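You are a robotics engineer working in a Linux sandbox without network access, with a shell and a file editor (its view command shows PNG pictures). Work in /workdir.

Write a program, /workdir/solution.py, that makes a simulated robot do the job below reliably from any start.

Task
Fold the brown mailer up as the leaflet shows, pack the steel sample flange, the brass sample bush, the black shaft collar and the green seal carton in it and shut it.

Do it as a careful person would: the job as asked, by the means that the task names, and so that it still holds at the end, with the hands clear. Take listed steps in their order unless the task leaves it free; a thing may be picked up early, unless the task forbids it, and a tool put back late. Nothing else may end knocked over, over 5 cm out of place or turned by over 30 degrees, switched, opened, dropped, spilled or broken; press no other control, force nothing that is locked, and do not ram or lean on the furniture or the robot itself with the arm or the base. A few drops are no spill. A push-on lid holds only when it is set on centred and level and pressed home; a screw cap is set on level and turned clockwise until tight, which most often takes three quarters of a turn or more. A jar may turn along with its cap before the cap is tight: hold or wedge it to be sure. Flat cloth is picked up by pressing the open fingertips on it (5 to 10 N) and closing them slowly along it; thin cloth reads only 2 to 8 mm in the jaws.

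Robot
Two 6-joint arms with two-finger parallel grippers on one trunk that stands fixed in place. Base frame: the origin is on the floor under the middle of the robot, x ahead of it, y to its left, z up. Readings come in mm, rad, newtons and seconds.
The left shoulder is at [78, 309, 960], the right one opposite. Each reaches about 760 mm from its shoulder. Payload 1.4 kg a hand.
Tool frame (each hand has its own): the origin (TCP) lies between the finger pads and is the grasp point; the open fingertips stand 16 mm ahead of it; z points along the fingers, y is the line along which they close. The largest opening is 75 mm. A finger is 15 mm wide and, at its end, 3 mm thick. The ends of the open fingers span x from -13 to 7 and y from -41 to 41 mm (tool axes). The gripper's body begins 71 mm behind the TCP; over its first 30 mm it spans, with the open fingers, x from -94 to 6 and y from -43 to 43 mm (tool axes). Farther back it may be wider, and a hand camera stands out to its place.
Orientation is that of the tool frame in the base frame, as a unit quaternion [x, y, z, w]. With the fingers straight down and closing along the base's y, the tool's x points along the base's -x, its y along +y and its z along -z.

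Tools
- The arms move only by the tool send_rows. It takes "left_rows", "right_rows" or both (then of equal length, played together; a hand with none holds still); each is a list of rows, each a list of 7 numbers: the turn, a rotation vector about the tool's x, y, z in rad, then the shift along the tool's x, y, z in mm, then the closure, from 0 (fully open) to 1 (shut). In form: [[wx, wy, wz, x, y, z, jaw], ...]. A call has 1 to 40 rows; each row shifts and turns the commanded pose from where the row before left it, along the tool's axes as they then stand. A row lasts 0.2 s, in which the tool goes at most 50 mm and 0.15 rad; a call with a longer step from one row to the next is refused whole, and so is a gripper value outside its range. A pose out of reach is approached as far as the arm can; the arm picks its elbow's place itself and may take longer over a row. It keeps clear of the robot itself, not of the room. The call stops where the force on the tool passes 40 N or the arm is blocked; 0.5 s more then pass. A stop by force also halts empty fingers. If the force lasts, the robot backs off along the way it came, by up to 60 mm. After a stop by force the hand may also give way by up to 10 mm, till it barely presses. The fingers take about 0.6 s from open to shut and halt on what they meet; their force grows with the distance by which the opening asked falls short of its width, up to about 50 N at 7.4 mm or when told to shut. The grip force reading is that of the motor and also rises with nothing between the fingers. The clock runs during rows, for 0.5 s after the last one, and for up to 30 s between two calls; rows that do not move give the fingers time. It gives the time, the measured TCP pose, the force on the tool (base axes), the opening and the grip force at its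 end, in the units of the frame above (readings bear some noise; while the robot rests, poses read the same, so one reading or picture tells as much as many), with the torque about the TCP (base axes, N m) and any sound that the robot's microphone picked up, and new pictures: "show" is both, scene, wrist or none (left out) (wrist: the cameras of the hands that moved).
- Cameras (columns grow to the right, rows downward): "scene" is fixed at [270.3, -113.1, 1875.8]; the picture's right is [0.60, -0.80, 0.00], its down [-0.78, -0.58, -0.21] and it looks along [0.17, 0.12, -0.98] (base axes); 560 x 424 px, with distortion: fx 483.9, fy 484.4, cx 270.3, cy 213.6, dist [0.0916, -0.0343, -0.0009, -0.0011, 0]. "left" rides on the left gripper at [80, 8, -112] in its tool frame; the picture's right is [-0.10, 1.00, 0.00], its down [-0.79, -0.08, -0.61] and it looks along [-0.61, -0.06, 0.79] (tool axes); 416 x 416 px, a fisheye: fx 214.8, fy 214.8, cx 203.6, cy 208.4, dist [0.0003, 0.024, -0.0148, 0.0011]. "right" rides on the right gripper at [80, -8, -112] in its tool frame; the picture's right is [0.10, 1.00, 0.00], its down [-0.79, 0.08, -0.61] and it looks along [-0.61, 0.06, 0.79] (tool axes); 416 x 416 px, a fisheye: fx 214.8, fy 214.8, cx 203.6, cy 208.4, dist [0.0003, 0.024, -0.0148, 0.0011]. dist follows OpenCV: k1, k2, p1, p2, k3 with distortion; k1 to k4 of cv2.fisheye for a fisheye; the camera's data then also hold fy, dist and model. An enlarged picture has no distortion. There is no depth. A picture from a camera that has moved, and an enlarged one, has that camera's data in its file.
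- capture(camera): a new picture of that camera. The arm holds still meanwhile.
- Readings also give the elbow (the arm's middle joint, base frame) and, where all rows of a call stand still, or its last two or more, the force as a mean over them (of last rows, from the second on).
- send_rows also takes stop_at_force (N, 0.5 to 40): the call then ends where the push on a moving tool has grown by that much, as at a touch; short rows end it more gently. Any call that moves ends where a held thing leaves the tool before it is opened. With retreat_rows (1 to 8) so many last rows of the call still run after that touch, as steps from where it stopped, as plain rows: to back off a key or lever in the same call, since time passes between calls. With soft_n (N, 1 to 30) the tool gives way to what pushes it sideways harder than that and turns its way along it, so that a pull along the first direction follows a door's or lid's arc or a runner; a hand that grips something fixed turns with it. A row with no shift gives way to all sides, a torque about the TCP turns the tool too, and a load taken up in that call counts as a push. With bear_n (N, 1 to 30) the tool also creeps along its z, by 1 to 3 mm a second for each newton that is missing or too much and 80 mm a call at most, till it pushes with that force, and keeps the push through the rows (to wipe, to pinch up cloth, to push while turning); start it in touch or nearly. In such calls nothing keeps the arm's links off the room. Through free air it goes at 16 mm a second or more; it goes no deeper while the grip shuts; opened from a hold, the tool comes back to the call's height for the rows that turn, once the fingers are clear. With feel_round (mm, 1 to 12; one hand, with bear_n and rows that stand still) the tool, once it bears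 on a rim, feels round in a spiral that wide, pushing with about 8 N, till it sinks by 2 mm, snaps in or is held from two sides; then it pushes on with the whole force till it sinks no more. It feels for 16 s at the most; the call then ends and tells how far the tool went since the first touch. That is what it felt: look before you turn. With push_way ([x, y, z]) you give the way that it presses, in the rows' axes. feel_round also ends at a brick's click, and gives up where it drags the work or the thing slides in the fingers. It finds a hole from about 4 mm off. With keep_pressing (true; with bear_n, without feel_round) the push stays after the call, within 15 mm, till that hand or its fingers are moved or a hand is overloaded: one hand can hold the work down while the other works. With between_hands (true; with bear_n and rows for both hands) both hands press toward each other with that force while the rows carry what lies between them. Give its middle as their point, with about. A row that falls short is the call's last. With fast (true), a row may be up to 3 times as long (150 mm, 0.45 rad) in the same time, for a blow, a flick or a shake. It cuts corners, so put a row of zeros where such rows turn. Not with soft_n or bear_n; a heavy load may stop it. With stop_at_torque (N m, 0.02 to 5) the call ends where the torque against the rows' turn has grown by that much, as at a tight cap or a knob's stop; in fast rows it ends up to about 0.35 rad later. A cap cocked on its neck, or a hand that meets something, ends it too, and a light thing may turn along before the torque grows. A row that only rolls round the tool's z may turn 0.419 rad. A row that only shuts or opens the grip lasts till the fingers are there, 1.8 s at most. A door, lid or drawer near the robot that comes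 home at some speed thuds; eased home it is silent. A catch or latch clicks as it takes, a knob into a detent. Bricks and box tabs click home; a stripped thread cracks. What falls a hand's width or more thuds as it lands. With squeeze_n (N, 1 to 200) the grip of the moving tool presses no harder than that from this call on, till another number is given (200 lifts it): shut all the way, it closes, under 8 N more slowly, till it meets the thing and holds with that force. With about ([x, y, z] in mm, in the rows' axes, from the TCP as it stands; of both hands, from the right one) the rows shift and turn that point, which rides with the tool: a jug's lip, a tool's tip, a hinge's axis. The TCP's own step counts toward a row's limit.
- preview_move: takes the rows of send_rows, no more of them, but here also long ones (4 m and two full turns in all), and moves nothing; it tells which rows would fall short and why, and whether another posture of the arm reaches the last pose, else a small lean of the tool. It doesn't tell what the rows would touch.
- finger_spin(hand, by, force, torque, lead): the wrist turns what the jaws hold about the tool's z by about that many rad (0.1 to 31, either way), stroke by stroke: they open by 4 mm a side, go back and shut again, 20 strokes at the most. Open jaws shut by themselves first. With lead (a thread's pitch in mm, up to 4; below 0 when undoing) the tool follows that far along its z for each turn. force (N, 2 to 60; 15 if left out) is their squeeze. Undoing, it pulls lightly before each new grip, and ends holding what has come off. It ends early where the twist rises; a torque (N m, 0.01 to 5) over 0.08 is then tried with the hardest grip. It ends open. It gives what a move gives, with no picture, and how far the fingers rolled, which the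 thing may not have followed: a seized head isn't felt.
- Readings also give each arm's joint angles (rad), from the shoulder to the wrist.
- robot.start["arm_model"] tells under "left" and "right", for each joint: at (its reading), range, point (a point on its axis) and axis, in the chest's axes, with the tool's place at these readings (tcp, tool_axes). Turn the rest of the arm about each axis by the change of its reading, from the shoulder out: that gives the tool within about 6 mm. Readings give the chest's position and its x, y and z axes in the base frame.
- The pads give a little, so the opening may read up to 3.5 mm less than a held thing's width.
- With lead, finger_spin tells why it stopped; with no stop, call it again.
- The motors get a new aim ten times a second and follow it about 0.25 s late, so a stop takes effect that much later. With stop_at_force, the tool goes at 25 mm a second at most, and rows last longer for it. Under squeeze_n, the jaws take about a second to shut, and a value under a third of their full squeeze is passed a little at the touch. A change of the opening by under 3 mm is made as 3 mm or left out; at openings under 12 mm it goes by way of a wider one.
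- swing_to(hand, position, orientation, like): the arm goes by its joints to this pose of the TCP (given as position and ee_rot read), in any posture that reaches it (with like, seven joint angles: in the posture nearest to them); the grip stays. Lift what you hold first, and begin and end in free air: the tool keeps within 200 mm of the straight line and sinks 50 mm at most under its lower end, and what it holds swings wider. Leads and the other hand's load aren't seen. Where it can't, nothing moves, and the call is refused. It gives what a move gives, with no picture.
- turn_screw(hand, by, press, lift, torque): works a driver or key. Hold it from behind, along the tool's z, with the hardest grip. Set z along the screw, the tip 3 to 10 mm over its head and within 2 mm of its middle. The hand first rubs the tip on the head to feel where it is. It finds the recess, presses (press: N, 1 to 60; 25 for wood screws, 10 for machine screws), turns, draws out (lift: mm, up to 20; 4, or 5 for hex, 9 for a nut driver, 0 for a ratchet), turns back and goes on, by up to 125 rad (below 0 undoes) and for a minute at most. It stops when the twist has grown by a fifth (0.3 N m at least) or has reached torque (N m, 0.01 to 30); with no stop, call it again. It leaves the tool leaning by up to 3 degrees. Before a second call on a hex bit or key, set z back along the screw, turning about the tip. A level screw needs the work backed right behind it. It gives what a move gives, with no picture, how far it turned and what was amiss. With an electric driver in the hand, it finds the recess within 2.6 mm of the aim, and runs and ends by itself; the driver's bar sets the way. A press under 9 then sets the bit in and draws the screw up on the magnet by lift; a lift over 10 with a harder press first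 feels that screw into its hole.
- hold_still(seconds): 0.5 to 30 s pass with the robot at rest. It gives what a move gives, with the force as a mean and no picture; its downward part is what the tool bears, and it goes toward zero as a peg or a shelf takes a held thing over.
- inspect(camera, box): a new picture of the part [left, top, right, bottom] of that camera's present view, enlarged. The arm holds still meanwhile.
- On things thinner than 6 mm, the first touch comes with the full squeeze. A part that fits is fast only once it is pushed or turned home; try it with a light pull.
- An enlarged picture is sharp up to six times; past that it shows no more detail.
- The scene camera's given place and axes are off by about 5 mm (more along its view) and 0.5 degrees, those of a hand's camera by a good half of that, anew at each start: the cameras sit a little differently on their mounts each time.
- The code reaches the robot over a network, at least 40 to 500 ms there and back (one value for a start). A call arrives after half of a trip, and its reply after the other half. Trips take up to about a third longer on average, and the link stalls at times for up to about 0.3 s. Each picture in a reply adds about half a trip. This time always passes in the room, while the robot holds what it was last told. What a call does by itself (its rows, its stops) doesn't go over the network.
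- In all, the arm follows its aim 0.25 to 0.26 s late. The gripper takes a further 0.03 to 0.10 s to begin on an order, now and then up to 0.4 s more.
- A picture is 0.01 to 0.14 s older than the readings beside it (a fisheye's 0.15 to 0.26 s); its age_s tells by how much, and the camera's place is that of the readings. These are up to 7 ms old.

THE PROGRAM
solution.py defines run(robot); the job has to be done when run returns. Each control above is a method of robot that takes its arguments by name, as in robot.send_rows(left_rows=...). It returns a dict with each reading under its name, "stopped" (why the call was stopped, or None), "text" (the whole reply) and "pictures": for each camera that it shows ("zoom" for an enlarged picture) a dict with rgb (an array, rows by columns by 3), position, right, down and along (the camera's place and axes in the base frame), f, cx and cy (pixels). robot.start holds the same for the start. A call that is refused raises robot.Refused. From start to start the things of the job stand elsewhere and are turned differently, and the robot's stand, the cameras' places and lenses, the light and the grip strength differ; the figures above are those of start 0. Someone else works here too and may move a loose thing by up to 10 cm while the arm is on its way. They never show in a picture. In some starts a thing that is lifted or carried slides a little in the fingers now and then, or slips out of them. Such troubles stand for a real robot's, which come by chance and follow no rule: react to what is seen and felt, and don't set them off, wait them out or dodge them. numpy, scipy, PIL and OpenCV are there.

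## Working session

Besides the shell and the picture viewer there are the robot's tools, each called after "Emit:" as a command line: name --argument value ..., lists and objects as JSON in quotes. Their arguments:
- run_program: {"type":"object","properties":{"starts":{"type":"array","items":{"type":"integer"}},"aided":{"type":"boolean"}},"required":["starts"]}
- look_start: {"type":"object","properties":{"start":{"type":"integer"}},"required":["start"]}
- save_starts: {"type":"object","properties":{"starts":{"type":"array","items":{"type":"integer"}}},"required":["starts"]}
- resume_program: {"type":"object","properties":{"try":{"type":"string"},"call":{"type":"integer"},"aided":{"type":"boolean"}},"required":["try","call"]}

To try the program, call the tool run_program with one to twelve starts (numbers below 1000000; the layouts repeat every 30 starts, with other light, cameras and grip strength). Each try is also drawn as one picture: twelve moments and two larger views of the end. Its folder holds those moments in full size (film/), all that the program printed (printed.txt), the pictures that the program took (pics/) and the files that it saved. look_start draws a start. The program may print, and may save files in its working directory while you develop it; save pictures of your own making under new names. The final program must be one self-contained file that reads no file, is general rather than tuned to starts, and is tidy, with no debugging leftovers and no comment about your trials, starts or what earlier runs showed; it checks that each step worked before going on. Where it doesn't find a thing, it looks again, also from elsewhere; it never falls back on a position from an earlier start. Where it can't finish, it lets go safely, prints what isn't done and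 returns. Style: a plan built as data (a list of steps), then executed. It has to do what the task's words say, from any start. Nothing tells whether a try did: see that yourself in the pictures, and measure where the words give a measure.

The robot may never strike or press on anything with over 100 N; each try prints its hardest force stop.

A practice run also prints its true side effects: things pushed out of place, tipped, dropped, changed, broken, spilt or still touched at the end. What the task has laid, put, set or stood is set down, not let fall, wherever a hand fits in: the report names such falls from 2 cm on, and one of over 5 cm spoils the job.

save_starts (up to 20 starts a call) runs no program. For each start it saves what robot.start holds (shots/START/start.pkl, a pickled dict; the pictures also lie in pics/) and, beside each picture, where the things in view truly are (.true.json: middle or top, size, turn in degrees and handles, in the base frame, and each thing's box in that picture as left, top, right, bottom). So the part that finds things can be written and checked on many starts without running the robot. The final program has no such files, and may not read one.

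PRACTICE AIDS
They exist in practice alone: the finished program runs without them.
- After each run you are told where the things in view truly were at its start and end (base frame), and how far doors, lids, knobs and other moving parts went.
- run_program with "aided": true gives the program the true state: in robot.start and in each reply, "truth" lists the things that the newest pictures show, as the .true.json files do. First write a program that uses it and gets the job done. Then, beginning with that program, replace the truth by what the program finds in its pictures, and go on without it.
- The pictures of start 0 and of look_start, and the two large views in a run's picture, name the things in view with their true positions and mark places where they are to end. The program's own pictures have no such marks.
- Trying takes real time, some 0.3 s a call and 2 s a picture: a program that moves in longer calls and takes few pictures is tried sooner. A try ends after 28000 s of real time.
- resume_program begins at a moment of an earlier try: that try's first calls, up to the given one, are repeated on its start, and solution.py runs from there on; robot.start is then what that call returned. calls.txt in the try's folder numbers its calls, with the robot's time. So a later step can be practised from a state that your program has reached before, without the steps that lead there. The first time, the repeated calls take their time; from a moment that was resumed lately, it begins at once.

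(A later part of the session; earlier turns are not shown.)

Emit:
run_program --starts '[19,20,21,22,23,25,26,28,29,37,40,30]' --aided true

```text
start 19: the program ran to its end; ended at 1116 s after 584 calls; force stops 0; side effects: none; picture: runs/069_start19/film.png
truly, at the start (base frame, mm): brown mailer middle [489.0, 8.0, 721.0], turned 47.0 degrees; steel sample flange middle [636.0, 334.0, 729.0], turned -141.0 degrees; brown mailer inside top [487.0, 11.0, 723.0], turned 47.0 degrees; brass sample bush middle [448.0, 278.0, 730.0], turned -3.0 degrees; black shaft collar middle [612.0, -355.0, 729.0], turned -134.0 degrees; green seal carton middle [504.0, -324.0, 729.0], turned 122.0 degrees; brown mailer left inner wall middle [362.0, -128.0, 721.0], turned to -0.0 degrees (shut 90.0, open 0.0); brown mailer left wall top middle [383.0, -105.0, 721.0], turned to -0.0 degrees (shut 90.0, open 0.0); brown mailer left outer wall middle [406.0, -81.0, 721.0], turned to -0.0 degrees (shut 90.0, open 0.0); brown mailer left back ear middle [355.0, -20.0, 721.0], turned to 0.0 degrees (shut 90.0, open 0.0); brown mailer left front ear middle [470.0, -128.0, 721.0], turned to -0.0 degrees (shut 90.0, open 0.0); brown mailer left lid wing middle [302.0, 42.0, 721.0], turned to 0.0 degrees (shut 90.0, open 0.0); brown mailer back wall middle [431.0, 63.0, 721.0], turned to -0.0 degrees (shut 90.0, open 0.0); brown mailer front wall middle [548.0, -47.0, 721.0], turned to 0.0 degrees (shut 90.0, open 0.0); brown mailer lid middle [373.0, 117.0, 721.0], turned to -0.0 degrees (shut 90.0, open 0.0); brown mailer tuck flap middle [318.0, 169.0, 721.0], turned to -0.0 degrees (shut 90.0, open 0.0)
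truly, at the end (base frame, mm): brown mailer right wall top middle [394.0, -86.0, 780.0], turned to 81.8 degrees (shut 90.0, open 0.0); brown mailer left wall top middle [406.0, 94.0, 780.0], turned to 82.9 degrees (shut 90.0, open 0.0); brown mailer right lid wing middle [396.0, -77.0, 756.0], turned to 93.0 degrees (shut 90.0, open 0.0); brown mailer left lid wing middle [407.0, 85.0, 756.0], turned to 91.5 degrees (shut 90.0, open 0.0); brown mailer right inner wall middle [395.0, -82.0, 752.0], turned to 97.4 degrees (shut 90.0, open 0.0); brown mailer right outer wall middle [394.0, -89.0, 751.0], turned to 89.6 degrees (shut 90.0, open 0.0); brown mailer left inner wall middle [406.0, 90.0, 752.0], turned to 96.4 degrees (shut 90.0, open 0.0); brown mailer left outer wall middle [406.0, 97.0, 751.0], turned to 89.6 degrees (shut 90.0, open 0.0); brown mailer lid middle [401.0, 4.0, 777.0], turned to 91.4 degrees (shut 90.0, open 0.0); brown mailer front wall middle [349.0, 7.0, 750.0], turned to 89.1 degrees (shut 90.0, open 0.0); brown mailer back wall middle [451.0, 1.0, 751.0], turned to 91.3 degrees (shut 90.0, open 0.0)
truly, parts that move: brown mailer left inner wall turns from 90 (shut) to 0 (open) degrees: -0 at the start, -0 to 109.2 on the way, 96.4 at the end; brown mailer left wall top turns from 90 (shut) to 0 (open) degrees: -0 at the start, -0 to 98.9 on the way, 82.9 at the end; brown mailer left outer wall turns from 90 (shut) to 0 (open) degrees: -0 at the start, -0.1 to 90.5 on the way, 89.6 at the end; brown mailer left back ear turns from 90 (shut) to 0 (open) degrees: 0 at the start, -17.6 to 158.4 on the way, 89.5 at the end; brown mailer left front ear turns from 90 (shut) to 0 (open) degrees: -0 at the start, -12.7 to 161.7 on the way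, 89.4 at the end; brown mailer left lid wing turns from 90 (shut) to 0 (open) degrees: 0 at the start, -2.4 to 169.2 on the way, 91.5 at the end; brown mailer back wall turns from 90 (shut) to 0 (open) degrees: -0 at the start, -0 to 144 on the way, 91.3 at the end; brown mailer front wall turns from 90 (shut) to 0 (open) degrees: 0 at the start, 0 to 142.5 on the way, 89.1 at the end
Could not clear the right of the table: the black shaft collar is not in the fingers.
The mailer is folded, packed and shut.

start 20: the program ran to its end; ended at 1077 s after 563 calls; force stops 0; side effects: none; picture: runs/069_start20/film.png
truly, at the start (base frame, mm): brown mailer middle [535.0, -125.0, 721.0], turned 49.0 degrees; steel sample flange middle [460.0, 132.0, 729.0], turned -83.0 degrees; brown mailer inside top [532.0, -122.0, 723.0], turned 49.0 degrees; brass sample bush middle [578.0, 81.0, 730.0], turned 38.0 degrees; black shaft collar middle [578.0, -409.0, 729.0], turned 104.0 degrees; green seal carton middle [491.0, -465.0, 729.0], turned 131.0 degrees; brown mailer left inner wall middle [413.0, -265.0, 721.0], turned to -0.0 degrees (shut 90.0, open 0.0); brown mailer tuck flap middle [358.0, 29.0, 721.0], turned to -0.0 degrees (shut 90.0, open 0.0); brown mailer left wall top middle [433.0, -241.0, 721.0], turned to -0.0 degrees (shut 90.0, open 0.0); brown mailer left lid wing middle [347.0, -97.0, 721.0], turned to 0.0 degrees (shut 90.0, open 0.0); brown mailer left outer wall middle [455.0, -217.0, 721.0], turned to -0.0 degrees (shut 90.0, open 0.0); brown mailer lid middle [415.0, -20.0, 721.0], turned to -0.0 degrees (shut 90.0, open 0.0); brown mailer left back ear middle [402.0, -157.0, 721.0], turned to 0.0 degrees (shut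 90.0, open 0.0); brown mailer left front ear middle [521.0, -261.0, 721.0], turned to -0.0 degrees (shut 90.0, open 0.0); brown mailer right lid wing middle [482.0, 58.0, 721.0], turned to 0.0 degrees (shut 90.0, open 0.0); brown mailer back wall middle [474.0, -72.0, 721.0], turned to -0.0 degrees (shut 90.0, open 0.0)
truly, at the end (base frame, mm): brown mailer right wall top middle [391.0, -85.0, 780.0], turned to 81.2 degrees (shut 90.0, open 0.0); brown mailer left wall top middle [388.0, 95.0, 780.0], turned to 83.6 degrees (shut 90.0, open 0.0); brown mailer right lid wing middle [392.0, -75.0, 756.0], turned to 94.0 degrees (shut 90.0, open 0.0); brown mailer left lid wing middle [389.0, 86.0, 756.0], turned to 93.9 degrees (shut 90.0, open 0.0); brown mailer right inner wall middle [391.0, -81.0, 752.0], turned to 98.0 degrees (shut 90.0, open 0.0); brown mailer right outer wall middle [391.0, -88.0, 751.0], turned to 89.6 degrees (shut 90.0, open 0.0); brown mailer left inner wall middle [388.0, 91.0, 752.0], turned to 95.6 degrees (shut 90.0, open 0.0); brown mailer left outer wall middle [387.0, 99.0, 751.0], turned to 89.5 degrees (shut 90.0, open 0.0); brown mailer lid middle [389.0, 5.0, 777.0], turned to 91.4 degrees (shut 90.0, open 0.0); brown mailer front wall middle [337.0, 4.0, 750.0], turned to 89.2 degrees (shut 90.0, open 0.0); brown mailer back wall middle [440.0, 6.0, 751.0], turned to 91.3 degrees (shut 90.0, open 0.0)
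truly, parts that move: brown mailer left inner wall turns from 90 (shut) to 0 (open) degrees: -0 at the start, -0 to 109.8 on the way, 95.6 at the end; brown mailer tuck flap turns from 90 (shut) to 0 (open) degrees: -0 at the start, -1.5 to 121.8 on the way, 88.2 at the end; brown mailer left wall top turns from 90 (shut) to 0 (open) degrees: -0 at the start, -0 to 98.1 on the way, 83.6 at the end; brown mailer left lid wing turns from 90 (shut) to 0 (open) degrees: 0 at the start, -2.5 to 172 on the way, 93.9 at the end; brown mailer left outer wall turns from 90 (shut) to 0 (open) degrees: -0 at the start, -0 to 90.5 on the way, 89.5 at the end; brown mailer lid turns from 90 (shut) to 0 (open) degrees: -0 at the start, -18 to 91.4 on the way, 91.4 at the end; brown mailer left back ear turns from 90 (shut) to 0 (open) degrees: 0 at the start, -23.5 to 158.2 on the way, 89.5 at the end; brown mailer left front ear turns from 90 (shut) to 0 (open) degrees: -0 at the start, -18.5 to 160.6 on the way, 89.4 at the end
Could not clear the left of the table: the steel sample flange is not in the fingers.
The mailer is folded, packed and shut.

start 21: the program ran to its end; ended at 718 s after 362 calls; force stops 0; side effects: none; picture: runs/069_start21/film.png
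truly, at the start (base frame, mm): brown mailer middle [436.0, 30.0, 721.0], turned -104.0 degrees; steel sample flange middle [446.0, 288.0, 729.0], turned -107.0 degrees; brown mailer inside top [440.0, 29.0, 723.0], turned -104.0 degrees; brass sample bush middle [573.0, 208.0, 730.0], turned 119.0 degrees; black shaft collar middle [524.0, -455.0, 729.0], turned -19.0 degrees; green seal carton middle [594.0, -201.0, 729.0], turned -25.0 degrees; brown mailer left front ear middle [387.0, 158.0, 721.0], turned to -0.0 degrees (shut 90.0, open 0.0); brown mailer left outer wall middle [466.0, 148.0, 721.0], turned to -0.0 degrees (shut 90.0, open 0.0); brown mailer front wall middle [358.0, 49.0, 721.0], turned to 0.0 degrees (shut 90.0, open 0.0); brown mailer left wall top middle [474.0, 180.0, 721.0], turned to -0.0 degrees (shut 90.0, open 0.0); brown mailer left inner wall middle [482.0, 210.0, 721.0], turned to -0.0 degrees (shut 90.0, open 0.0); brown mailer left back ear middle [540.0, 119.0, 721.0], turned to 0.0 degrees (shut 90.0, open 0.0); brown mailer back wall middle [514.0, 10.0, 721.0], turned to -0.0 degrees (shut 90.0, open 0.0); brown mailer right front ear middle [332.0, -60.0, 721.0], turned to -0.0 degrees (shut 90.0, open 0.0); brown mailer right outer wall middle [406.0, -89.0, 721.0], turned to -0.0 degrees (shut 90.0, open 0.0); brown mailer left lid wing middle [616.0, 91.0, 721.0], turned to 0.0 degrees (shut 90.0, open 0.0)
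truly, at the end (base frame, mm): brown mailer middle [434.0, -45.0, 722.0], turned 0.0 degrees; steel sample flange middle [400.0, 456.0, 729.0], turned -117.0 degrees; brown mailer inside top [434.0, -41.0, 723.0], turned 0.0 degrees; brass sample bush middle [483.0, 455.0, 730.0], turned 110.0 degrees; black shaft collar middle [524.0, -455.0, 729.0], turned -19.0 degrees; green seal carton middle [402.0, -456.0, 729.0], turned 48.0 degrees; brown mailer lid middle [433.0, 115.0, 721.0], turned to 0.0 degrees (shut 90.0, open 0.0); brown mailer front wall middle [435.0, -125.0, 722.0], turned to 0.0 degrees (shut 90.0, open 0.0); brown mailer back wall middle [434.0, 36.0, 722.0], turned to -0.0 degrees (shut 90.0, open 0.0); brown mailer tuck flap middle [433.0, 190.0, 722.0], turned to 0.4 degrees (shut 90.0, open 0.0); brown mailer left lid wing middle [330.0, 114.0, 722.0], turned to 0.9 degrees (shut 90.0, open 0.0); brown mailer right lid wing middle [536.0, 116.0, 722.0], turned to 1.0 degrees (shut 90.0, open 0.0); brown mailer right front ear middle [547.0, -123.0, 722.0], turned to 0.4 degrees (shut 90.0, open 0.0); brown mailer left front ear middle [323.0, -125.0, 722.0], turned to 0.3 degrees (shut 90.0, open 0.0); brown mailer left back ear middle [321.0, 33.0, 722.0], turned to 0.5 degrees (shut 90.0, open 0.0); brown mailer right back ear middle [546.0, 35.0, 722.0], turned to 0.6 degrees (shut 90.0, open 0.0)
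truly, parts that move: brown mailer left front ear turns from 90 (shut) to 0 (open) degrees: -0 at the start, -0 to 0.3 on the way, 0.3 at the end; brown mailer left outer wall turns from 90 (shut) to 0 (open) degrees: -0 at the start, -0 to 0.2 on the way, 0 at the end; brown mailer front wall turns from 90 (shut) to 0 (open) degrees: 0 at the start, 0 to 0.3 on the way, 0 at the end; brown mailer left wall top turns from 90 (shut) to 0 (open) degrees: -0 at the start, -0.1 to -0 on the way, -0.1 at the end; brown mailer left inner wall turns from 90 (shut) to 0 (open) degrees: -0 at the start, -0 to -0 on the way, -0 at the end; brown mailer left back ear turns from 90 (shut) to 0 (open) degrees: 0 at the start, 0 to 0.6 on the way, 0.5 at the end; brown mailer back wall turns from 90 (shut) to 0 (open) degrees: -0 at the start, -0.1 to -0 on the way, -0 at the end; brown mailer right front ear turns from 90 (shut) to 0 (open) degrees: -0 at the start, -0 to 0.4 on the way, 0.4 at the end
Could not bring the blank to the work place: the blank does not follow the hands.
Could not bring the blank to the work place: the blank does not follow the hands.
Could not bring the blank to the work place: the blank does not follow the hands.
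Could not bring the blank to the work place: the blank does not follow the hands.

start 22: the program ran to its end; ended at 1072 s after 561 calls; force stops 0; side effects: none; picture: runs/069_start22/film.png
truly, at the start (base frame, mm): brown mailer middle [480.0, -49.0, 721.0], turned 35.0 degrees; steel sample flange middle [552.0, 299.0, 729.0], turned -51.0 degrees; brown mailer inside top [478.0, -45.0, 723.0], turned 35.0 degrees; brass sample bush middle [357.0, 329.0, 730.0], turned -48.0 degrees; black shaft collar middle [374.0, -241.0, 729.0], turned 33.0 degrees; green seal carton middle [594.0, -240.0, 729.0], turned -100.0 degrees; brown mailer tuck flap middle [345.0, 143.0, 721.0], turned to -0.0 degrees (shut 90.0, open 0.0); brown mailer lid middle [388.0, 82.0, 721.0], turned to -0.0 degrees (shut 90.0, open 0.0); brown mailer left inner wall middle [327.0, -156.0, 721.0], turned to -0.0 degrees (shut 90.0, open 0.0); brown mailer left wall top middle [353.0, -138.0, 721.0], turned to -0.0 degrees (shut 90.0, open 0.0); brown mailer right lid wing middle [472.0, 141.0, 721.0], turned to 0.0 degrees (shut 90.0, open 0.0); brown mailer left outer wall middle [380.0, -119.0, 721.0], turned to -0.0 degrees (shut 90.0, open 0.0); brown mailer left front ear middle [433.0, -178.0, 721.0], turned to -0.0 degrees (shut 90.0, open 0.0); brown mailer left lid wing middle [304.0, 23.0, 721.0], turned to 0.0 degrees (shut 90.0, open 0.0); brown mailer left back ear middle [342.0, -49.0, 721.0], turned to 0.0 degrees (shut 90.0, open 0.0); brown mailer back wall middle [434.0, 17.0, 721.0], turned to -0.0 degrees (shut 90.0, open 0.0)
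truly, at the end (base frame, mm): brown mailer left wall top middle [391.0, 105.0, 780.0], turned to 83.7 degrees (shut 90.0, open 0.0); brown mailer right wall top middle [385.0, -75.0, 780.0], turned to 80.5 degrees (shut 90.0, open 0.0); brown mailer left lid wing middle [391.0, 96.0, 756.0], turned to 94.7 degrees (shut 90.0, open 0.0); brown mailer right lid wing middle [387.0, -65.0, 756.0], turned to 94.1 degrees (shut 90.0, open 0.0); brown mailer left inner wall middle [391.0, 102.0, 752.0], turned to 95.6 degrees (shut 90.0, open 0.0); brown mailer left outer wall middle [391.0, 109.0, 751.0], turned to 89.5 degrees (shut 90.0, open 0.0); brown mailer right outer wall middle [385.0, -78.0, 751.0], turned to 89.6 degrees (shut 90.0, open 0.0); brown mailer right inner wall middle [385.0, -71.0, 752.0], turned to 98.7 degrees (shut 90.0, open 0.0); brown mailer lid middle [388.0, 15.0, 777.0], turned to 91.4 degrees (shut 90.0, open 0.0); brown mailer front wall middle [336.0, 17.0, 750.0], turned to 89.1 degrees (shut 90.0, open 0.0); brown mailer back wall middle [439.0, 14.0, 751.0], turned to 91.3 degrees (shut 90.0, open 0.0)
truly, parts that move: brown mailer tuck flap turns from 90 (shut) to 0 (open) degrees: -0 at the start, -1.2 to 117.8 on the way, 88.2 at the end; brown mailer lid turns from 90 (shut) to 0 (open) degrees: -0 at the start, -17.8 to 91.4 on the way, 91.4 at the end; brown mailer left inner wall turns from 90 (shut) to 0 (open) degrees: -0 at the start, -0 to 111.5 on the way, 95.6 at the end; brown mailer left wall top turns from 90 (shut) to 0 (open) degrees: -0 at the start, -0.1 to 98.3 on the way, 83.7 at the end; brown mailer right lid wing turns from 90 (shut) to 0 (open) degrees: 0 at the start, -2.6 to 172 on the way, 94.1 at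 the end; brown mailer left outer wall turns from 90 (shut) to 0 (open) degrees: -0 at the start, -0 to 90.6 on the way, 89.5 at the end; brown mailer left front ear turns from 90 (shut) to 0 (open) degrees: -0 at the start, -14.3 to 161.3 on the way, 89.4 at the end; brown mailer left lid wing turns from 90 (shut) to 0 (open) degrees: 0 at the start, -2.7 to 172 on the way, 94.7 at the end
The mailer is folded, packed and shut.

start 23: the program ran to its end; ended at 1301 s after 586 calls; force stops 0; side effects: none; picture: runs/069_start23/film.png
truly, at the start (base frame, mm): brown mailer middle [433.0, 72.0, 721.0], turned -55.0 degrees; steel sample flange middle [471.0, 307.0, 729.0], turned 135.0 degrees; brown mailer inside top [436.0, 75.0, 723.0], turned -55.0 degrees; brass sample bush middle [344.0, 326.0, 730.0], turned -108.0 degrees; black shaft collar middle [703.0, -175.0, 729.0], turned -117.0 degrees; green seal carton middle [476.0, -256.0, 729.0], turned 36.0 degrees; brown mailer right front ear middle [433.0, -65.0, 721.0], turned to -0.0 degrees (shut 90.0, open 0.0); brown mailer front wall middle [367.0, 26.0, 721.0], turned to 0.0 degrees (shut 90.0, open 0.0); brown mailer right outer wall middle [503.0, -28.0, 721.0], turned to -0.0 degrees (shut 90.0, open 0.0); brown mailer right wall top middle [522.0, -54.0, 721.0], turned to -0.0 degrees (shut 90.0, open 0.0); brown mailer right inner wall middle [540.0, -80.0, 721.0], turned to -0.0 degrees (shut 90.0, open 0.0); brown mailer left front ear middle [303.0, 119.0, 721.0], turned to -0.0 degrees (shut 90.0, open 0.0); brown mailer right back ear middle [562.0, 26.0, 721.0], turned to 0.0 degrees (shut 90.0, open 0.0); brown mailer left outer wall middle [362.0, 172.0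, 721.0], turned to -0.0 degrees (shut 90.0, open 0.0); brown mailer back wall middle [499.0, 119.0, 721.0], turned to -0.0 degrees (shut 90.0, open 0.0); brown mailer left wall top middle [343.0, 199.0, 721.0], turned to -0.0 degrees (shut 90.0, open 0.0)
truly, at the end (base frame, mm): brown mailer left wall top middle [405.0, 98.0, 780.0], turned to 80.0 degrees (shut 90.0, open 0.0); brown mailer right wall top middle [398.0, -82.0, 780.0], turned to 84.6 degrees (shut 90.0, open 0.0); brown mailer left lid wing middle [405.0, 89.0, 756.0], turned to 93.9 degrees (shut 90.0, open 0.0); brown mailer right lid wing middle [400.0, -72.0, 756.0], turned to 94.7 degrees (shut 90.0, open 0.0); brown mailer left inner wall middle [405.0, 94.0, 753.0], turned to 99.2 degrees (shut 90.0, open 0.0); brown mailer right outer wall middle [398.0, -85.0, 751.0], turned to 89.5 degrees (shut 90.0, open 0.0); brown mailer right inner wall middle [398.0, -78.0, 752.0], turned to 94.7 degrees (shut 90.0, open 0.0); brown mailer left outer wall middle [405.0, 101.0, 751.0], turned to 89.6 degrees (shut 90.0, open 0.0); brown mailer lid middle [402.0, 8.0, 777.0], turned to 91.4 degrees (shut 90.0, open 0.0); brown mailer front wall middle [350.0, 10.0, 750.0], turned to 89.1 degrees (shut 90.0, open 0.0); brown mailer tuck flap middle [353.0, 10.0, 749.0], turned to 88.2 degrees (shut 90.0, open 0.0); brown mailer back wall middle [452.0, 6.0, 751.0], turned to 91.3 degrees (shut 90.0, open 0.0); leaflet middle [815.0, 134.0, 853.0], turned -79.0 degrees
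truly, parts that move: brown mailer right front ear turns from 90 (shut) to 0 (open) degrees: -0 at the start, -20.8 to 160.9 on the way, 89.4 at the end; brown mailer front wall turns from 90 (shut) to 0 (open) degrees: 0 at the start, 0 to 145.5 on the way, 89.1 at the end; brown mailer right outer wall turns from 90 (shut) to 0 (open) degrees: -0 at the start, -0 to 90.5 on the way, 89.5 at the end; brown mailer right wall top turns from 90 (shut) to 0 (open) degrees: -0 at the start, -0 to 98.2 on the way, 84.6 at the end; brown mailer right inner wall turns from 90 (shut) to 0 (open) degrees: -0 at the start, -0 to 108.4 on the way, 94.7 at the end; brown mailer left front ear turns from 90 (shut) to 0 (open) degrees: -0 at the start, -20.8 to 161.2 on the way, 89.4 at the end; brown mailer right back ear turns from 90 (shut) to 0 (open) degrees: 0 at the start, -14.9 to 140.7 on the way, 89.4 at the end; brown mailer left outer wall turns from 90 (shut) to 0 (open) degrees: -0 at the start, -0 to 90.5 on the way, 89.6 at the end
The mailer is folded, packed and shut.

start 25: the program ran to its end; ended at 991 s after 571 calls; force stops 0; side effects: none; picture: runs/069_start25/film.png
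truly, at the start (base frame, mm): brown mailer middle [403.0, 71.0, 721.0], turned -71.0 degrees; steel sample flange middle [504.0, 443.0, 729.0], turned -135.0 degrees; brown mailer inside top [407.0, 72.0, 723.0], turned -71.0 degrees; brass sample bush middle [540.0, 352.0, 730.0], turned -25.0 degrees; black shaft collar middle [567.0, -75.0, 729.0], turned -108.0 degrees; green seal carton middle [624.0, -211.0, 729.0], turned 52.0 degrees; brown mailer left inner wall middle [343.0, 247.0, 721.0], turned to -0.0 degrees (shut 90.0, open 0.0); brown mailer left wall top middle [353.0, 217.0, 721.0], turned to -0.0 degrees (shut 90.0, open 0.0); brown mailer right inner wall middle [464.0, -105.0, 721.0], turned to -0.0 degrees (shut 90.0, open 0.0); brown mailer right front ear middle [365.0, -61.0, 721.0], turned to -0.0 degrees (shut 90.0, open 0.0); brown mailer right wall top middle [454.0, -76.0, 721.0], turned to -0.0 degrees (shut 90.0, open 0.0); brown mailer left outer wall middle [364.0, 187.0, 721.0], turned to -0.0 degrees (shut 90.0, open 0.0)
truly, at the end (base frame, mm): brown mailer left wall top middle [411.0, 99.0, 780.0], turned to 82.7 degrees (shut 90.0, open 0.0); brown mailer right wall top middle [400.0, -81.0, 780.0], turned to 79.5 degrees (shut 90.0, open 0.0); brown mailer left lid wing middle [411.0, 90.0, 756.0], turned to 92.9 degrees (shut 90.0, open 0.0); brown mailer right lid wing middle [401.0, -72.0, 756.0], turned to 92.0 degrees (shut 90.0, open 0.0); brown mailer left inner wall middle [411.0, 95.0, 752.0], turned to 96.5 degrees (shut 90.0, open 0.0); brown mailer left outer wall middle [411.0, 102.0, 751.0], turned to 89.6 degrees (shut 90.0, open 0.0); brown mailer right inner wall middle [400.0, -77.0, 753.0], turned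 to 99.6 degrees (shut 90.0, open 0.0); brown mailer right outer wall middle [400.0, -84.0, 751.0], turned to 89.6 degrees (shut 90.0, open 0.0); brown mailer lid middle [406.0, 9.0, 777.0], turned to 91.4 degrees (shut 90.0, open 0.0); brown mailer front wall middle [354.0, 12.0, 750.0], turned to 89.1 degrees (shut 90.0, open 0.0); brown mailer back wall middle [456.0, 6.0, 751.0], turned to 91.3 degrees (shut 90.0, open 0.0)
truly, parts that move: brown mailer left inner wall turns from 90 (shut) to 0 (open) degrees: -0 at the start, -0 to 109.4 on the way, 96.5 at the end; brown mailer left wall top turns from 90 (shut) to 0 (open) degrees: -0 at the start, -0.1 to 98.3 on the way, 82.7 at the end; brown mailer right inner wall turns from 90 (shut) to 0 (open) degrees: -0 at the start, -0 to 109.7 on the way, 99.6 at the end; brown mailer right front ear turns from 90 (shut) to 0 (open) degrees: -0 at the start, -9.8 to 160.8 on the way, 89.5 at the end; brown mailer right wall top turns from 90 (shut) to 0 (open) degrees: -0 at the start, -0 to 95.6 on the way, 79.5 at the end; brown mailer left outer wall turns from 90 (shut) to 0 (open) degrees: -0 at the start, -0 to 90.5 on the way, 89.6 at the end; brown mailer left back ear turns from 90 (shut) to 0 (open) degrees: 0 at the start, -16.1 to 158.6 on the way, 89.5 at the end; brown mailer left lid wing turns from 90 (shut) to 0 (open) degrees: 0 at the start, -2.9 to 171.8 on the way, 92.9 at the end
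Could not pack the steel sample flange: the steel sample flange is not in the fingers.
The mailer is folded, packed and shut.

start 26: the program ran to its end; ended at 1170 s after 568 calls; force stops 0; side effects: none; picture: runs/069_start26/film.png
truly, at the start (base frame, mm): brown mailer middle [476.0, 19.0, 721.0], turned -80.0 degrees; steel sample flange middle [460.0, 326.0, 729.0], turned 106.0 degrees; brown mailer inside top [480.0, 19.0, 723.0], turned -80.0 degrees; brass sample bush middle [355.0, 495.0, 730.0], turned -35.0 degrees; black shaft collar middle [561.0, -292.0, 729.0], turned 108.0 degrees; green seal carton middle [417.0, -241.0, 729.0], turned -32.0 degrees; brown mailer right front ear middle [417.0, -106.0, 721.0], turned to -0.0 degrees (shut 90.0, open 0.0); brown mailer front wall middle [397.0, 5.0, 721.0], turned to 0.0 degrees (shut 90.0, open 0.0); brown mailer right outer wall middle [496.0, -102.0, 721.0], turned to -0.0 degrees (shut 90.0, open 0.0); brown mailer right wall top middle [502.0, -134.0, 721.0], turned to -0.0 degrees (shut 90.0, open 0.0); brown mailer right inner wall middle [507.0, -165.0, 721.0], turned to -0.0 degrees (shut 90.0, open 0.0); brown mailer left front ear middle [379.0, 116.0, 721.0], turned to -0.0 degrees (shut 90.0, open 0.0); brown mailer left inner wall middle [444.0, 202.0, 721.0], turned to -0.0 degrees (shut 90.0, open 0.0); brown mailer left wall top middle [449.0, 171.0, 721.0], turned to -0.0 degrees (shut 90.0, open 0.0); brown mailer left outer wall middle [455.0, 139.0, 721.0], turned to -0.0 degrees (shut 90.0, open 0.0); brown mailer right back ear middle [573.0, -79.0, 721.0], turned to 0.0 degrees (shut 90.0, open 0.0)
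truly, at the end (base frame, mm): brown mailer right wall top middle [405.0, -91.0, 780.0], turned to 81.7 degrees (shut 90.0, open 0.0); brown mailer left wall top middle [412.0, 89.0, 780.0], turned to 82.6 degrees (shut 90.0, open 0.0); brown mailer left lid wing middle [413.0, 80.0, 756.0], turned to 92.5 degrees (shut 90.0, open 0.0); brown mailer right lid wing middle [406.0, -81.0, 756.0], turned to 94.3 degrees (shut 90.0, open 0.0); brown mailer right inner wall middle [405.0, -87.0, 752.0], turned to 97.5 degrees (shut 90.0, open 0.0); brown mailer left inner wall middle [412.0, 86.0, 752.0], turned to 96.6 degrees (shut 90.0, open 0.0); brown mailer right outer wall middle [404.0, -94.0, 751.0], turned to 89.6 degrees (shut 90.0, open 0.0); brown mailer left outer wall middle [412.0, 93.0, 751.0], turned to 89.6 degrees (shut 90.0, open 0.0); brown mailer lid middle [409.0, -1.0, 777.0], turned to 91.4 degrees (shut 90.0, open 0.0); brown mailer front wall middle [356.0, 1.0, 750.0], turned to 89.1 degrees (shut 90.0, open 0.0); brown mailer tuck flap middle [359.0, 1.0, 749.0], turned to 88.2 degrees (shut 90.0, open 0.0); brown mailer back wall middle [459.0, -3.0, 751.0], turned to 91.3 degrees (shut 90.0, open 0.0)
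truly, parts that move: brown mailer right front ear turns from 90 (shut) to 0 (open) degrees: -0 at the start, -20.4 to 162.3 on the way, 89.5 at the end; brown mailer front wall turns from 90 (shut) to 0 (open) degrees: 0 at the start, 0 to 145.4 on the way, 89.1 at the end; brown mailer right outer wall turns from 90 (shut) to 0 (open) degrees: -0 at the start, -0 to 90.6 on the way, 89.6 at the end; brown mailer right wall top turns from 90 (shut) to 0 (open) degrees: -0 at the start, -0 to 98.1 on the way, 81.7 at the end; brown mailer right inner wall turns from 90 (shut) to 0 (open) degrees: -0 at the start, -0 to 108.6 on the way, 97.5 at the end; brown mailer left front ear turns from 90 (shut) to 0 (open) degrees: -0 at the start, -20.4 to 161.4 on the way, 89.5 at the end; brown mailer left inner wall turns from 90 (shut) to 0 (open) degrees: -0 at the start, -0 to 112.9 on the way, 96.6 at the end; brown mailer left wall top turns from 90 (shut) to 0 (open) degrees: -0 at the start, -0 to 98.2 on the way, 82.6 at the end
Could not clear the right of the table: the green seal carton is not in the fingers.
The mailer is folded, packed and shut.

start 28: the program ran to its end; ended at 1073 s after 572 calls; force stops 0; side effects: none; picture: runs/069_start28/film.png
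truly, at the start (base frame, mm): brown mailer middle [455.0, 64.0, 721.0], turned -64.0 degrees; steel sample flange middle [497.0, 312.0, 729.0], turned -148.0 degrees; brown mailer inside top [459.0, 66.0, 723.0], turned -64.0 degrees; brass sample bush middle [578.0, 363.0, 730.0], turned -74.0 degrees; black shaft collar middle [463.0, -233.0, 729.0], turned -50.0 degrees; green seal carton middle [560.0, -257.0, 729.0], turned 100.0 degrees; brown mailer left outer wall middle [401.0, 174.0, 721.0], turned to -0.0 degrees (shut 90.0, open 0.0); brown mailer left wall top middle [387.0, 203.0, 721.0], turned to -0.0 degrees (shut 90.0, open 0.0); brown mailer left front ear middle [334.0, 130.0, 721.0], turned to -0.0 degrees (shut 90.0, open 0.0); brown mailer left inner wall middle [373.0, 232.0, 721.0], turned to -0.0 degrees (shut 90.0, open 0.0); brown mailer left back ear middle [476.0, 200.0, 721.0], turned to 0.0 degrees (shut 90.0, open 0.0); brown mailer front wall middle [383.0, 29.0, 721.0], turned to 0.0 degrees (shut 90.0, open 0.0); brown mailer back wall middle [527.0, 100.0, 721.0], turned to -0.0 degrees (shut 90.0, open 0.0); brown mailer left lid wing middle [553.0, 227.0, 721.0], turned to 0.0 degrees (shut 90.0, open 0.0); brown mailer lid middle [598.0, 135.0, 721.0], turned to -0.0 degrees (shut 90.0, open 0.0); brown mailer right front ear middle [434.0, -71.0, 721.0], turned to -0.0 degrees (shut 90.0, open 0.0)
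truly, at the end (base frame, mm): brown mailer left wall top middle [399.0, 103.0, 780.0], turned to 83.0 degrees (shut 90.0, open 0.0); brown mailer right wall top middle [398.0, -77.0, 780.0], turned to 82.4 degrees (shut 90.0, open 0.0); brown mailer left lid wing middle [400.0, 94.0, 756.0], turned to 92.7 degrees (shut 90.0, open 0.0); brown mailer left inner wall middle [399.0, 99.0, 752.0], turned to 96.2 degrees (shut 90.0, open 0.0); brown mailer left outer wall middle [399.0, 107.0, 751.0], turned to 89.6 degrees (shut 90.0, open 0.0); brown mailer right lid wing middle [399.0, -68.0, 756.0], turned to 92.3 degrees (shut 90.0, open 0.0); brown mailer right outer wall middle [398.0, -80.0, 751.0], turned to 89.6 degrees (shut 90.0, open 0.0); brown mailer right inner wall middle [398.0, -73.0, 752.0], turned to 96.8 degrees (shut 90.0, open 0.0); brown mailer lid middle [399.0, 13.0, 777.0], turned to 91.4 degrees (shut 90.0, open 0.0); brown mailer front wall middle [347.0, 13.0, 750.0], turned to 89.2 degrees (shut 90.0, open 0.0); brown mailer back wall middle [449.0, 13.0, 751.0], turned to 91.3 degrees (shut 90.0, open 0.0)
truly, parts that move: brown mailer left outer wall turns from 90 (shut) to 0 (open) degrees: -0 at the start, -0 to 90.5 on the way, 89.6 at the end; brown mailer left wall top turns from 90 (shut) to 0 (open) degrees: -0 at the start, -0 to 98.2 on the way, 83 at the end; brown mailer left front ear turns from 90 (shut) to 0 (open) degrees: -0 at the start, -12 to 161.2 on the way, 89.4 at the end; brown mailer left inner wall turns from 90 (shut) to 0 (open) degrees: -0 at the start, -0 to 110.2 on the way, 96.2 at the end; brown mailer left back ear turns from 90 (shut) to 0 (open) degrees: 0 at the start, -12.6 to 154.7 on the way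, 89.5 at the end; brown mailer front wall turns from 90 (shut) to 0 (open) degrees: 0 at the start, 0 to 142.1 on the way, 89.2 at the end; brown mailer back wall turns from 90 (shut) to 0 (open) degrees: -0 at the start, -0.1 to 142.2 on the way, 91.3 at the end; brown mailer left lid wing turns from 90 (shut) to 0 (open) degrees: 0 at the start, -3.3 to 170.4 on the way, 92.7 at the end
Could not clear the right of the table: the black shaft collar is not in the fingers.
The mailer is folded, packed and shut.

start 29: the program ran to its end; ended at 1176 s after 629 calls; force stops 0; side effects: none; picture: runs/069_start29/film.png
truly, at the start (base frame, mm): brown mailer middle [392.0, 78.0, 721.0], turned -119.0 degrees; steel sample flange middle [537.0, 280.0, 729.0], turned -29.0 degrees; brown mailer inside top [395.0, 76.0, 723.0], turned -119.0 degrees; brass sample bush middle [669.0, 253.0, 730.0], turned 177.0 degrees; black shaft collar middle [603.0, -141.0, 729.0], turned 94.0 degrees; green seal carton middle [411.0, -195.0, 729.0], turned -154.0 degrees; brown mailer front wall middle [322.0, 117.0, 721.0], turned to 0.0 degrees (shut 90.0, open 0.0); brown mailer left front ear middle [378.0, 215.0, 721.0], turned to -0.0 degrees (shut 90.0, open 0.0); brown mailer right front ear middle [268.0, 19.0, 721.0], turned to -0.0 degrees (shut 90.0, open 0.0); brown mailer left outer wall middle [452.0, 185.0, 721.0], turned to -0.0 degrees (shut 90.0, open 0.0); brown mailer left wall top middle [468.0, 213.0, 721.0], turned to -0.0 degrees (shut 90.0, open 0.0); brown mailer left inner wall middle [483.0, 240.0, 721.0], turned to -0.0 degrees (shut 90.0, open 0.0); brown mailer right outer wall middle [332.0, -29.0, 721.0], turned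 to -0.0 degrees (shut 90.0, open 0.0); brown mailer back wall middle [462.0, 38.0, 721.0], turned to -0.0 degrees (shut 90.0, open 0.0); brown mailer left back ear middle [516.0, 137.0, 721.0], turned to 0.0 degrees (shut 90.0, open 0.0); brown mailer right wall top middle [316.0, -57.0, 721.0], turned to -0.0 degrees (shut 90.0, open 0.0)
truly, at the end (base frame, mm): brown mailer right wall top middle [415.0, -87.0, 780.0], turned to 76.5 degrees (shut 90.0, open 0.0); brown mailer left wall top middle [418.0, 94.0, 780.0], turned to 80.5 degrees (shut 90.0, open 0.0); brown mailer right lid wing middle [416.0, -78.0, 756.0], turned to 92.9 degrees (shut 90.0, open 0.0); brown mailer right inner wall middle [415.0, -83.0, 753.0], turned to 102.6 degrees (shut 90.0, open 0.0); brown mailer right outer wall middle [415.0, -90.0, 751.0], turned to 89.7 degrees (shut 90.0, open 0.0); brown mailer left lid wing middle [419.0, 84.0, 756.0], turned to 92.9 degrees (shut 90.0, open 0.0); brown mailer left inner wall middle [418.0, 90.0, 752.0], turned to 98.7 degrees (shut 90.0, open 0.0); brown mailer left outer wall middle [418.0, 97.0, 751.0], turned to 89.6 degrees (shut 90.0, open 0.0); brown mailer lid middle [417.0, 3.0, 777.0], turned to 91.4 degrees (shut 90.0, open 0.0); brown mailer front wall middle [365.0, 4.0, 750.0], turned to 89.1 degrees (shut 90.0, open 0.0); brown mailer back wall middle [468.0, 2.0, 751.0], turned to 91.3 degrees (shut 90.0, open 0.0)
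truly, parts that move: brown mailer front wall turns from 90 (shut) to 0 (open) degrees: 0 at the start, 0 to 146.1 on the way, 89.1 at the end; brown mailer left front ear turns from 90 (shut) to 0 (open) degrees: -0 at the start, -22.4 to 160.9 on the way, 89.4 at the end; brown mailer right front ear turns from 90 (shut) to 0 (open) degrees: -0 at the start, -22.4 to 160.9 on the way, 89.5 at the end; brown mailer left outer wall turns from 90 (shut) to 0 (open) degrees: -0 at the start, -0 to 90.5 on the way, 89.6 at the end; brown mailer left wall top turns from 90 (shut) to 0 (open) degrees: -0 at the start, -0 to 98.5 on the way, 80.5 at the end; brown mailer left inner wall turns from 90 (shut) to 0 (open) degrees: -0 at the start, -0 to 109.5 on the way, 98.7 at the end; brown mailer right outer wall turns from 90 (shut) to 0 (open) degrees: -0 at the start, -0.2 to 90.5 on the way, 89.7 at the end; brown mailer back wall turns from 90 (shut) to 0 (open) degrees: -0 at the start, -0.1 to 142.6 on the way, 91.3 at the end
Could not clear the right of the table: the black shaft collar is not in the fingers.
Could not raise the right side: the right outer panel stands at 1 degrees only.
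The mailer is folded, packed and shut.

start 37: the program ran to its end; ended at 893 s after 430 calls; force stops 0; side effects: sample box front is still touched; sample box right roll is still touched; picture: runs/069_start37/film.png
truly, at the start (base frame, mm): brown mailer middle [433.0, -92.0, 721.0], turned -81.0 degrees; steel sample flange middle [423.0, 196.0, 729.0], turned -154.0 degrees; brown mailer inside top [437.0, -92.0, 723.0], turned -81.0 degrees; brass sample bush middle [573.0, 195.0, 730.0], turned -97.0 degrees; black shaft collar middle [561.0, -293.0, 729.0], turned 113.0 degrees; green seal carton middle [363.0, -327.0, 729.0], turned 10.0 degrees; brown mailer right front ear middle [372.0, -216.0, 721.0], turned to -0.0 degrees (shut 90.0, open 0.0); brown mailer front wall middle [354.0, -105.0, 721.0], turned to 0.0 degrees (shut 90.0, open 0.0); brown mailer right outer wall middle [451.0, -214.0, 721.0], turned to -0.0 degrees (shut 90.0, open 0.0); brown mailer right wall top middle [456.0, -246.0, 721.0], turned to -0.0 degrees (shut 90.0, open 0.0); brown mailer right inner wall middle [461.0, -277.0, 721.0], turned to -0.0 degrees (shut 90.0, open 0.0); brown mailer left inner wall middle [405.0, 92.0, 721.0], turned to -0.0 degrees (shut 90.0, open 0.0); brown mailer left front ear middle [338.0, 7.0, 721.0], turned to -0.0 degrees (shut 90.0, open 0.0); brown mailer left wall top middle [410.0, 61.0, 721.0], turned to -0.0 degrees (shut 90.0, open 0.0); brown mailer left outer wall middle [414.0, 29.0, 721.0], turned to -0.0 degrees (shut 90.0, open 0.0); brown mailer right back ear middle [528.0, -192.0, 721.0], turned to 0.0 degrees (shut 90.0, open 0.0)
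truly, at the end (base frame, mm): brown mailer middle [391.0, 19.0, 721.0], turned -98.0 degrees; steel sample flange middle [393.0, 458.0, 729.0], turned -162.0 degrees; brown mailer inside top [395.0, 19.0, 723.0], turned -98.0 degrees; brass sample bush middle [478.0, 456.0, 730.0], turned -123.0 degrees; black shaft collar middle [388.0, -457.0, 729.0], turned 127.0 degrees; green seal carton middle [558.0, -456.0, 729.0], turned 113.0 degrees; brown mailer left front ear middle [374.0, 111.0, 750.0], turned to 93.7 degrees (shut 90.0, open 0.0); brown mailer right back ear middle [411.0, -74.0, 751.0], turned to 89.5 degrees (shut 90.0, open 0.0); brown mailer right lid wing middle [441.0, -92.0, 829.0], turned to -0.8 degrees (shut 90.0, open 0.0); brown mailer front wall middle [339.0, 27.0, 750.0], turned to 88.3 degrees (shut 90.0, open 0.0); brown mailer right wall top middle [374.0, -105.0, 773.0], turned to 39.2 degrees (shut 90.0, open 0.0); brown mailer right inner wall middle [377.0, -81.0, 792.0], turned to 51.2 degrees (shut 90.0, open 0.0); brown mailer right outer wall middle [376.0, -89.0, 746.0], turned to 55.9 degrees (shut 90.0, open 0.0); brown mailer left outer wall middle [407.0, 134.0, 740.0], turned to 40.3 degrees (shut 90.0, open 0.0); brown mailer left back ear middle [435.0, 103.0, 751.0], turned to 92.9 degrees (shut 90.0, open 0.0); brown mailer left wall top middle [410.0, 158.0, 761.0], turned to 1.0 degrees (shut 90.0, open 0.0)
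truly, parts that move: brown mailer right front ear turns from 90 (shut) to 0 (open) degrees: -0 at the start, -11.8 to 162 on the way, 87.5 at the end; brown mailer front wall turns from 90 (shut) to 0 (open) degrees: 0 at the start, 0 to 142 on the way, 88.3 at the end; brown mailer right outer wall turns from 90 (shut) to 0 (open) degrees: -0 at the start, -0 to 90.7 on the way, 55.9 at the end; brown mailer right wall top turns from 90 (shut) to 0 (open) degrees: -0 at the start, -0 to 80.2 on the way, 39.2 at the end; brown mailer right inner wall turns from 90 (shut) to 0 (open) degrees: -0 at the start, -0 to 111.5 on the way, 51.2 at the end; brown mailer left inner wall turns from 90 (shut) to 0 (open) degrees: -0 at the start, -0 to 7.3 on the way, 1.1 at the end; brown mailer left front ear turns from 90 (shut) to 0 (open) degrees: -0 at the start, -11.8 to 161.4 on the way, 93.7 at the end; brown mailer left wall top turns from 90 (shut) to 0 (open) degrees: -0 at the start, -0 to 8.3 on the way, 1 at the end
Could not roll and lock the right side: the tab has not clicked.
Could not roll and lock the right side: the tab has not clicked.
Could not roll and lock the right side: the card does not give way as it should.
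Could not fold the right ears in: the card does not give way as it should.

start 40: the program ran to its end; ended at 1153 s after 577 calls; force stops 0; side effects: none; picture: runs/069_start40/film.png
truly, at the start (base frame, mm): brown mailer middle [469.0, 59.0, 721.0], turned -101.0 degrees; steel sample flange middle [404.0, 313.0, 729.0], turned -100.0 degrees; brown mailer inside top [473.0, 59.0, 723.0], turned -101.0 degrees; brass sample bush middle [690.0, 257.0, 730.0], turned 161.0 degrees; black shaft collar middle [426.0, -301.0, 729.0], turned -56.0 degrees; green seal carton middle [494.0, -210.0, 729.0], turned 33.0 degrees; brown mailer right front ear middle [370.0, -36.0, 721.0], turned to -0.0 degrees (shut 90.0, open 0.0); brown mailer right wall top middle [439.0, -93.0, 721.0], turned to -0.0 degrees (shut 90.0, open 0.0); brown mailer right inner wall middle [433.0, -123.0, 721.0], turned to -0.0 degrees (shut 90.0, open 0.0); brown mailer right outer wall middle [445.0, -61.0, 721.0], turned to -0.0 degrees (shut 90.0, open 0.0); brown mailer left front ear middle [413.0, 185.0, 721.0], turned to -0.0 degrees (shut 90.0, open 0.0); brown mailer front wall middle [390.0, 75.0, 721.0], turned to 0.0 degrees (shut 90.0, open 0.0); brown mailer left outer wall middle [493.0, 180.0, 721.0], turned to -0.0 degrees (shut 90.0, open 0.0); brown mailer right back ear middle [525.0, -66.0, 721.0], turned to 0.0 degrees (shut 90.0, open 0.0); brown mailer left wall top middle [499.0, 211.0, 721.0], turned to -0.0 degrees (shut 90.0, open 0.0); brown mailer left inner wall middle [505.0, 242.0, 721.0], turned to -0.0 degrees (shut 90.0, open 0.0)
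truly, at the end (base frame, mm): brown mailer left wall top middle [406.0, 100.0, 780.0], turned to 80.9 degrees (shut 90.0, open 0.0); brown mailer right wall top middle [399.0, -80.0, 780.0], turned to 81.8 degrees (shut 90.0, open 0.0); brown mailer left lid wing middle [406.0, 91.0, 756.0], turned to 92.7 degrees (shut 90.0, open 0.0); brown mailer right lid wing middle [401.0, -70.0, 756.0], turned to 94.0 degrees (shut 90.0, open 0.0); brown mailer left inner wall middle [406.0, 96.0, 752.0], turned to 98.3 degrees (shut 90.0, open 0.0); brown mailer right inner wall middle [399.0, -76.0, 752.0], turned to 97.4 degrees (shut 90.0, open 0.0); brown mailer right outer wall middle [399.0, -83.0, 751.0], turned to 89.6 degrees (shut 90.0, open 0.0); brown mailer left outer wall middle [406.0, 104.0, 751.0], turned to 89.6 degrees (shut 90.0, open 0.0); brown mailer lid middle [403.0, 10.0, 777.0], turned to 91.4 degrees (shut 90.0, open 0.0); brown mailer front wall middle [351.0, 12.0, 750.0], turned to 89.2 degrees (shut 90.0, open 0.0); brown mailer tuck flap middle [354.0, 12.0, 749.0], turned to 88.2 degrees (shut 90.0, open 0.0); brown mailer back wall middle [453.0, 8.0, 751.0], turned to 91.3 degrees (shut 90.0, open 0.0)
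truly, parts that move: brown mailer right front ear turns from 90 (shut) to 0 (open) degrees: -0 at the start, -13.4 to 161.1 on the way, 89.4 at the end; brown mailer right wall top turns from 90 (shut) to 0 (open) degrees: -0 at the start, -0 to 97.1 on the way, 81.8 at the end; brown mailer right inner wall turns from 90 (shut) to 0 (open) degrees: -0 at the start, -0 to 109.5 on the way, 97.4 at the end; brown mailer right outer wall turns from 90 (shut) to 0 (open) degrees: -0 at the start, -0 to 90.6 on the way, 89.6 at the end; brown mailer left front ear turns from 90 (shut) to 0 (open) degrees: -0 at the start, -13.4 to 161.6 on the way, 89.5 at the end; brown mailer front wall turns from 90 (shut) to 0 (open) degrees: 0 at the start, 0 to 142.8 on the way, 89.2 at the end; brown mailer left outer wall turns from 90 (shut) to 0 (open) degrees: -0 at the start, -0 to 90.5 on the way, 89.6 at the end; brown mailer right back ear turns from 90 (shut) to 0 (open) degrees: 0 at the start, -12.7 to 161.1 on the way, 89.4 at the end
The mailer is folded, packed and shut.

start 30: the program ran to its end; ended at 1014 s after 594 calls; force stops 0; side effects: none; picture: runs/069_start30/film.png
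truly, at the start (base frame, mm): brown mailer middle [533.0, -89.0, 721.0], turned 50.0 degrees; steel sample flange middle [601.0, 240.0, 729.0], turned -136.0 degrees; brown mailer inside top [529.0, -87.0, 723.0], turned 50.0 degrees; brass sample bush middle [542.0, 153.0, 730.0], turned -73.0 degrees; black shaft collar middle [563.0, -438.0, 729.0], turned 21.0 degrees; green seal carton middle [560.0, -297.0, 729.0], turned -30.0 degrees; brown mailer left inner wall middle [412.0, -231.0, 721.0], turned to -0.0 degrees (shut 90.0, open 0.0); brown mailer left wall top middle [432.0, -207.0, 721.0], turned to -0.0 degrees (shut 90.0, open 0.0)
truly, at the end (base frame, mm): brown mailer right wall top middle [408.0, -86.0, 780.0], turned to 82.4 degrees (shut 90.0, open 0.0); brown mailer left wall top middle [414.0, 94.0, 780.0], turned to 82.9 degrees (shut 90.0, open 0.0); brown mailer right lid wing middle [409.0, -77.0, 756.0], turned to 93.6 degrees (shut 90.0, open 0.0); brown mailer left lid wing middle [415.0, 85.0, 756.0], turned to 92.6 degrees (shut 90.0, open 0.0); brown mailer right inner wall middle [408.0, -82.0, 752.0], turned to 96.9 degrees (shut 90.0, open 0.0); brown mailer right outer wall middle [407.0, -89.0, 751.0], turned to 89.6 degrees (shut 90.0, open 0.0); brown mailer left inner wall middle [414.0, 90.0, 752.0], turned to 96.3 degrees (shut 90.0, open 0.0); brown mailer left outer wall middle [415.0, 97.0, 751.0], turned to 89.6 degrees (shut 90.0, open 0.0); brown mailer lid middle [411.0, 4.0, 777.0], turned to 91.4 degrees (shut 90.0, open 0.0); brown mailer front wall middle [359.0, 6.0, 750.0], turned to 89.1 degrees (shut 90.0, open 0.0); brown mailer back wall middle [462.0, 2.0, 751.0], turned to 91.3 degrees (shut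 90.0, open 0.0)
truly, parts that move: brown mailer left inner wall turns from 90 (shut) to 0 (open) degrees: -0 at the start, -0 to 109.2 on the way, 96.3 at the end; brown mailer left wall top turns from 90 (shut) to 0 (open) degrees: -0 at the start, -0 to 98.2 on the way, 82.9 at the end; brown mailer left front ear turns from 90 (shut) to 0 (open) degrees: -0 at the start, -20.6 to 161 on the way, 89.4 at the end; brown mailer left outer wall turns from 90 (shut) to 0 (open) degrees: -0 at the start, -0.4 to 90.5 on the way, 89.6 at the end; brown mailer left back ear turns from 90 (shut) to 0 (open) degrees: 0 at the start, -16.8 to 162 on the way, 89.5 at the end; brown mailer right lid wing turns from 90 (shut) to 0 (open) degrees: 0 at the start, -3.8 to 172 on the way, 93.6 at the end; brown mailer tuck flap turns from 90 (shut) to 0 (open) degrees: -0 at the start, -0.9 to 116.4 on the way, 88.2 at the end; brown mailer front wall turns from 90 (shut) to 0 (open) degrees: 0 at the start, 0 to 145.4 on the way, 89.1 at the end
Could not clear the left of the table: the brass sample bush is not in the fingers.
Could not pack the black shaft collar: a move was stopped: stopped in row 5 (right hand): the held thing left the tool; the commanded pose is now the measured one.
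The mailer is folded, packed and shut.
```

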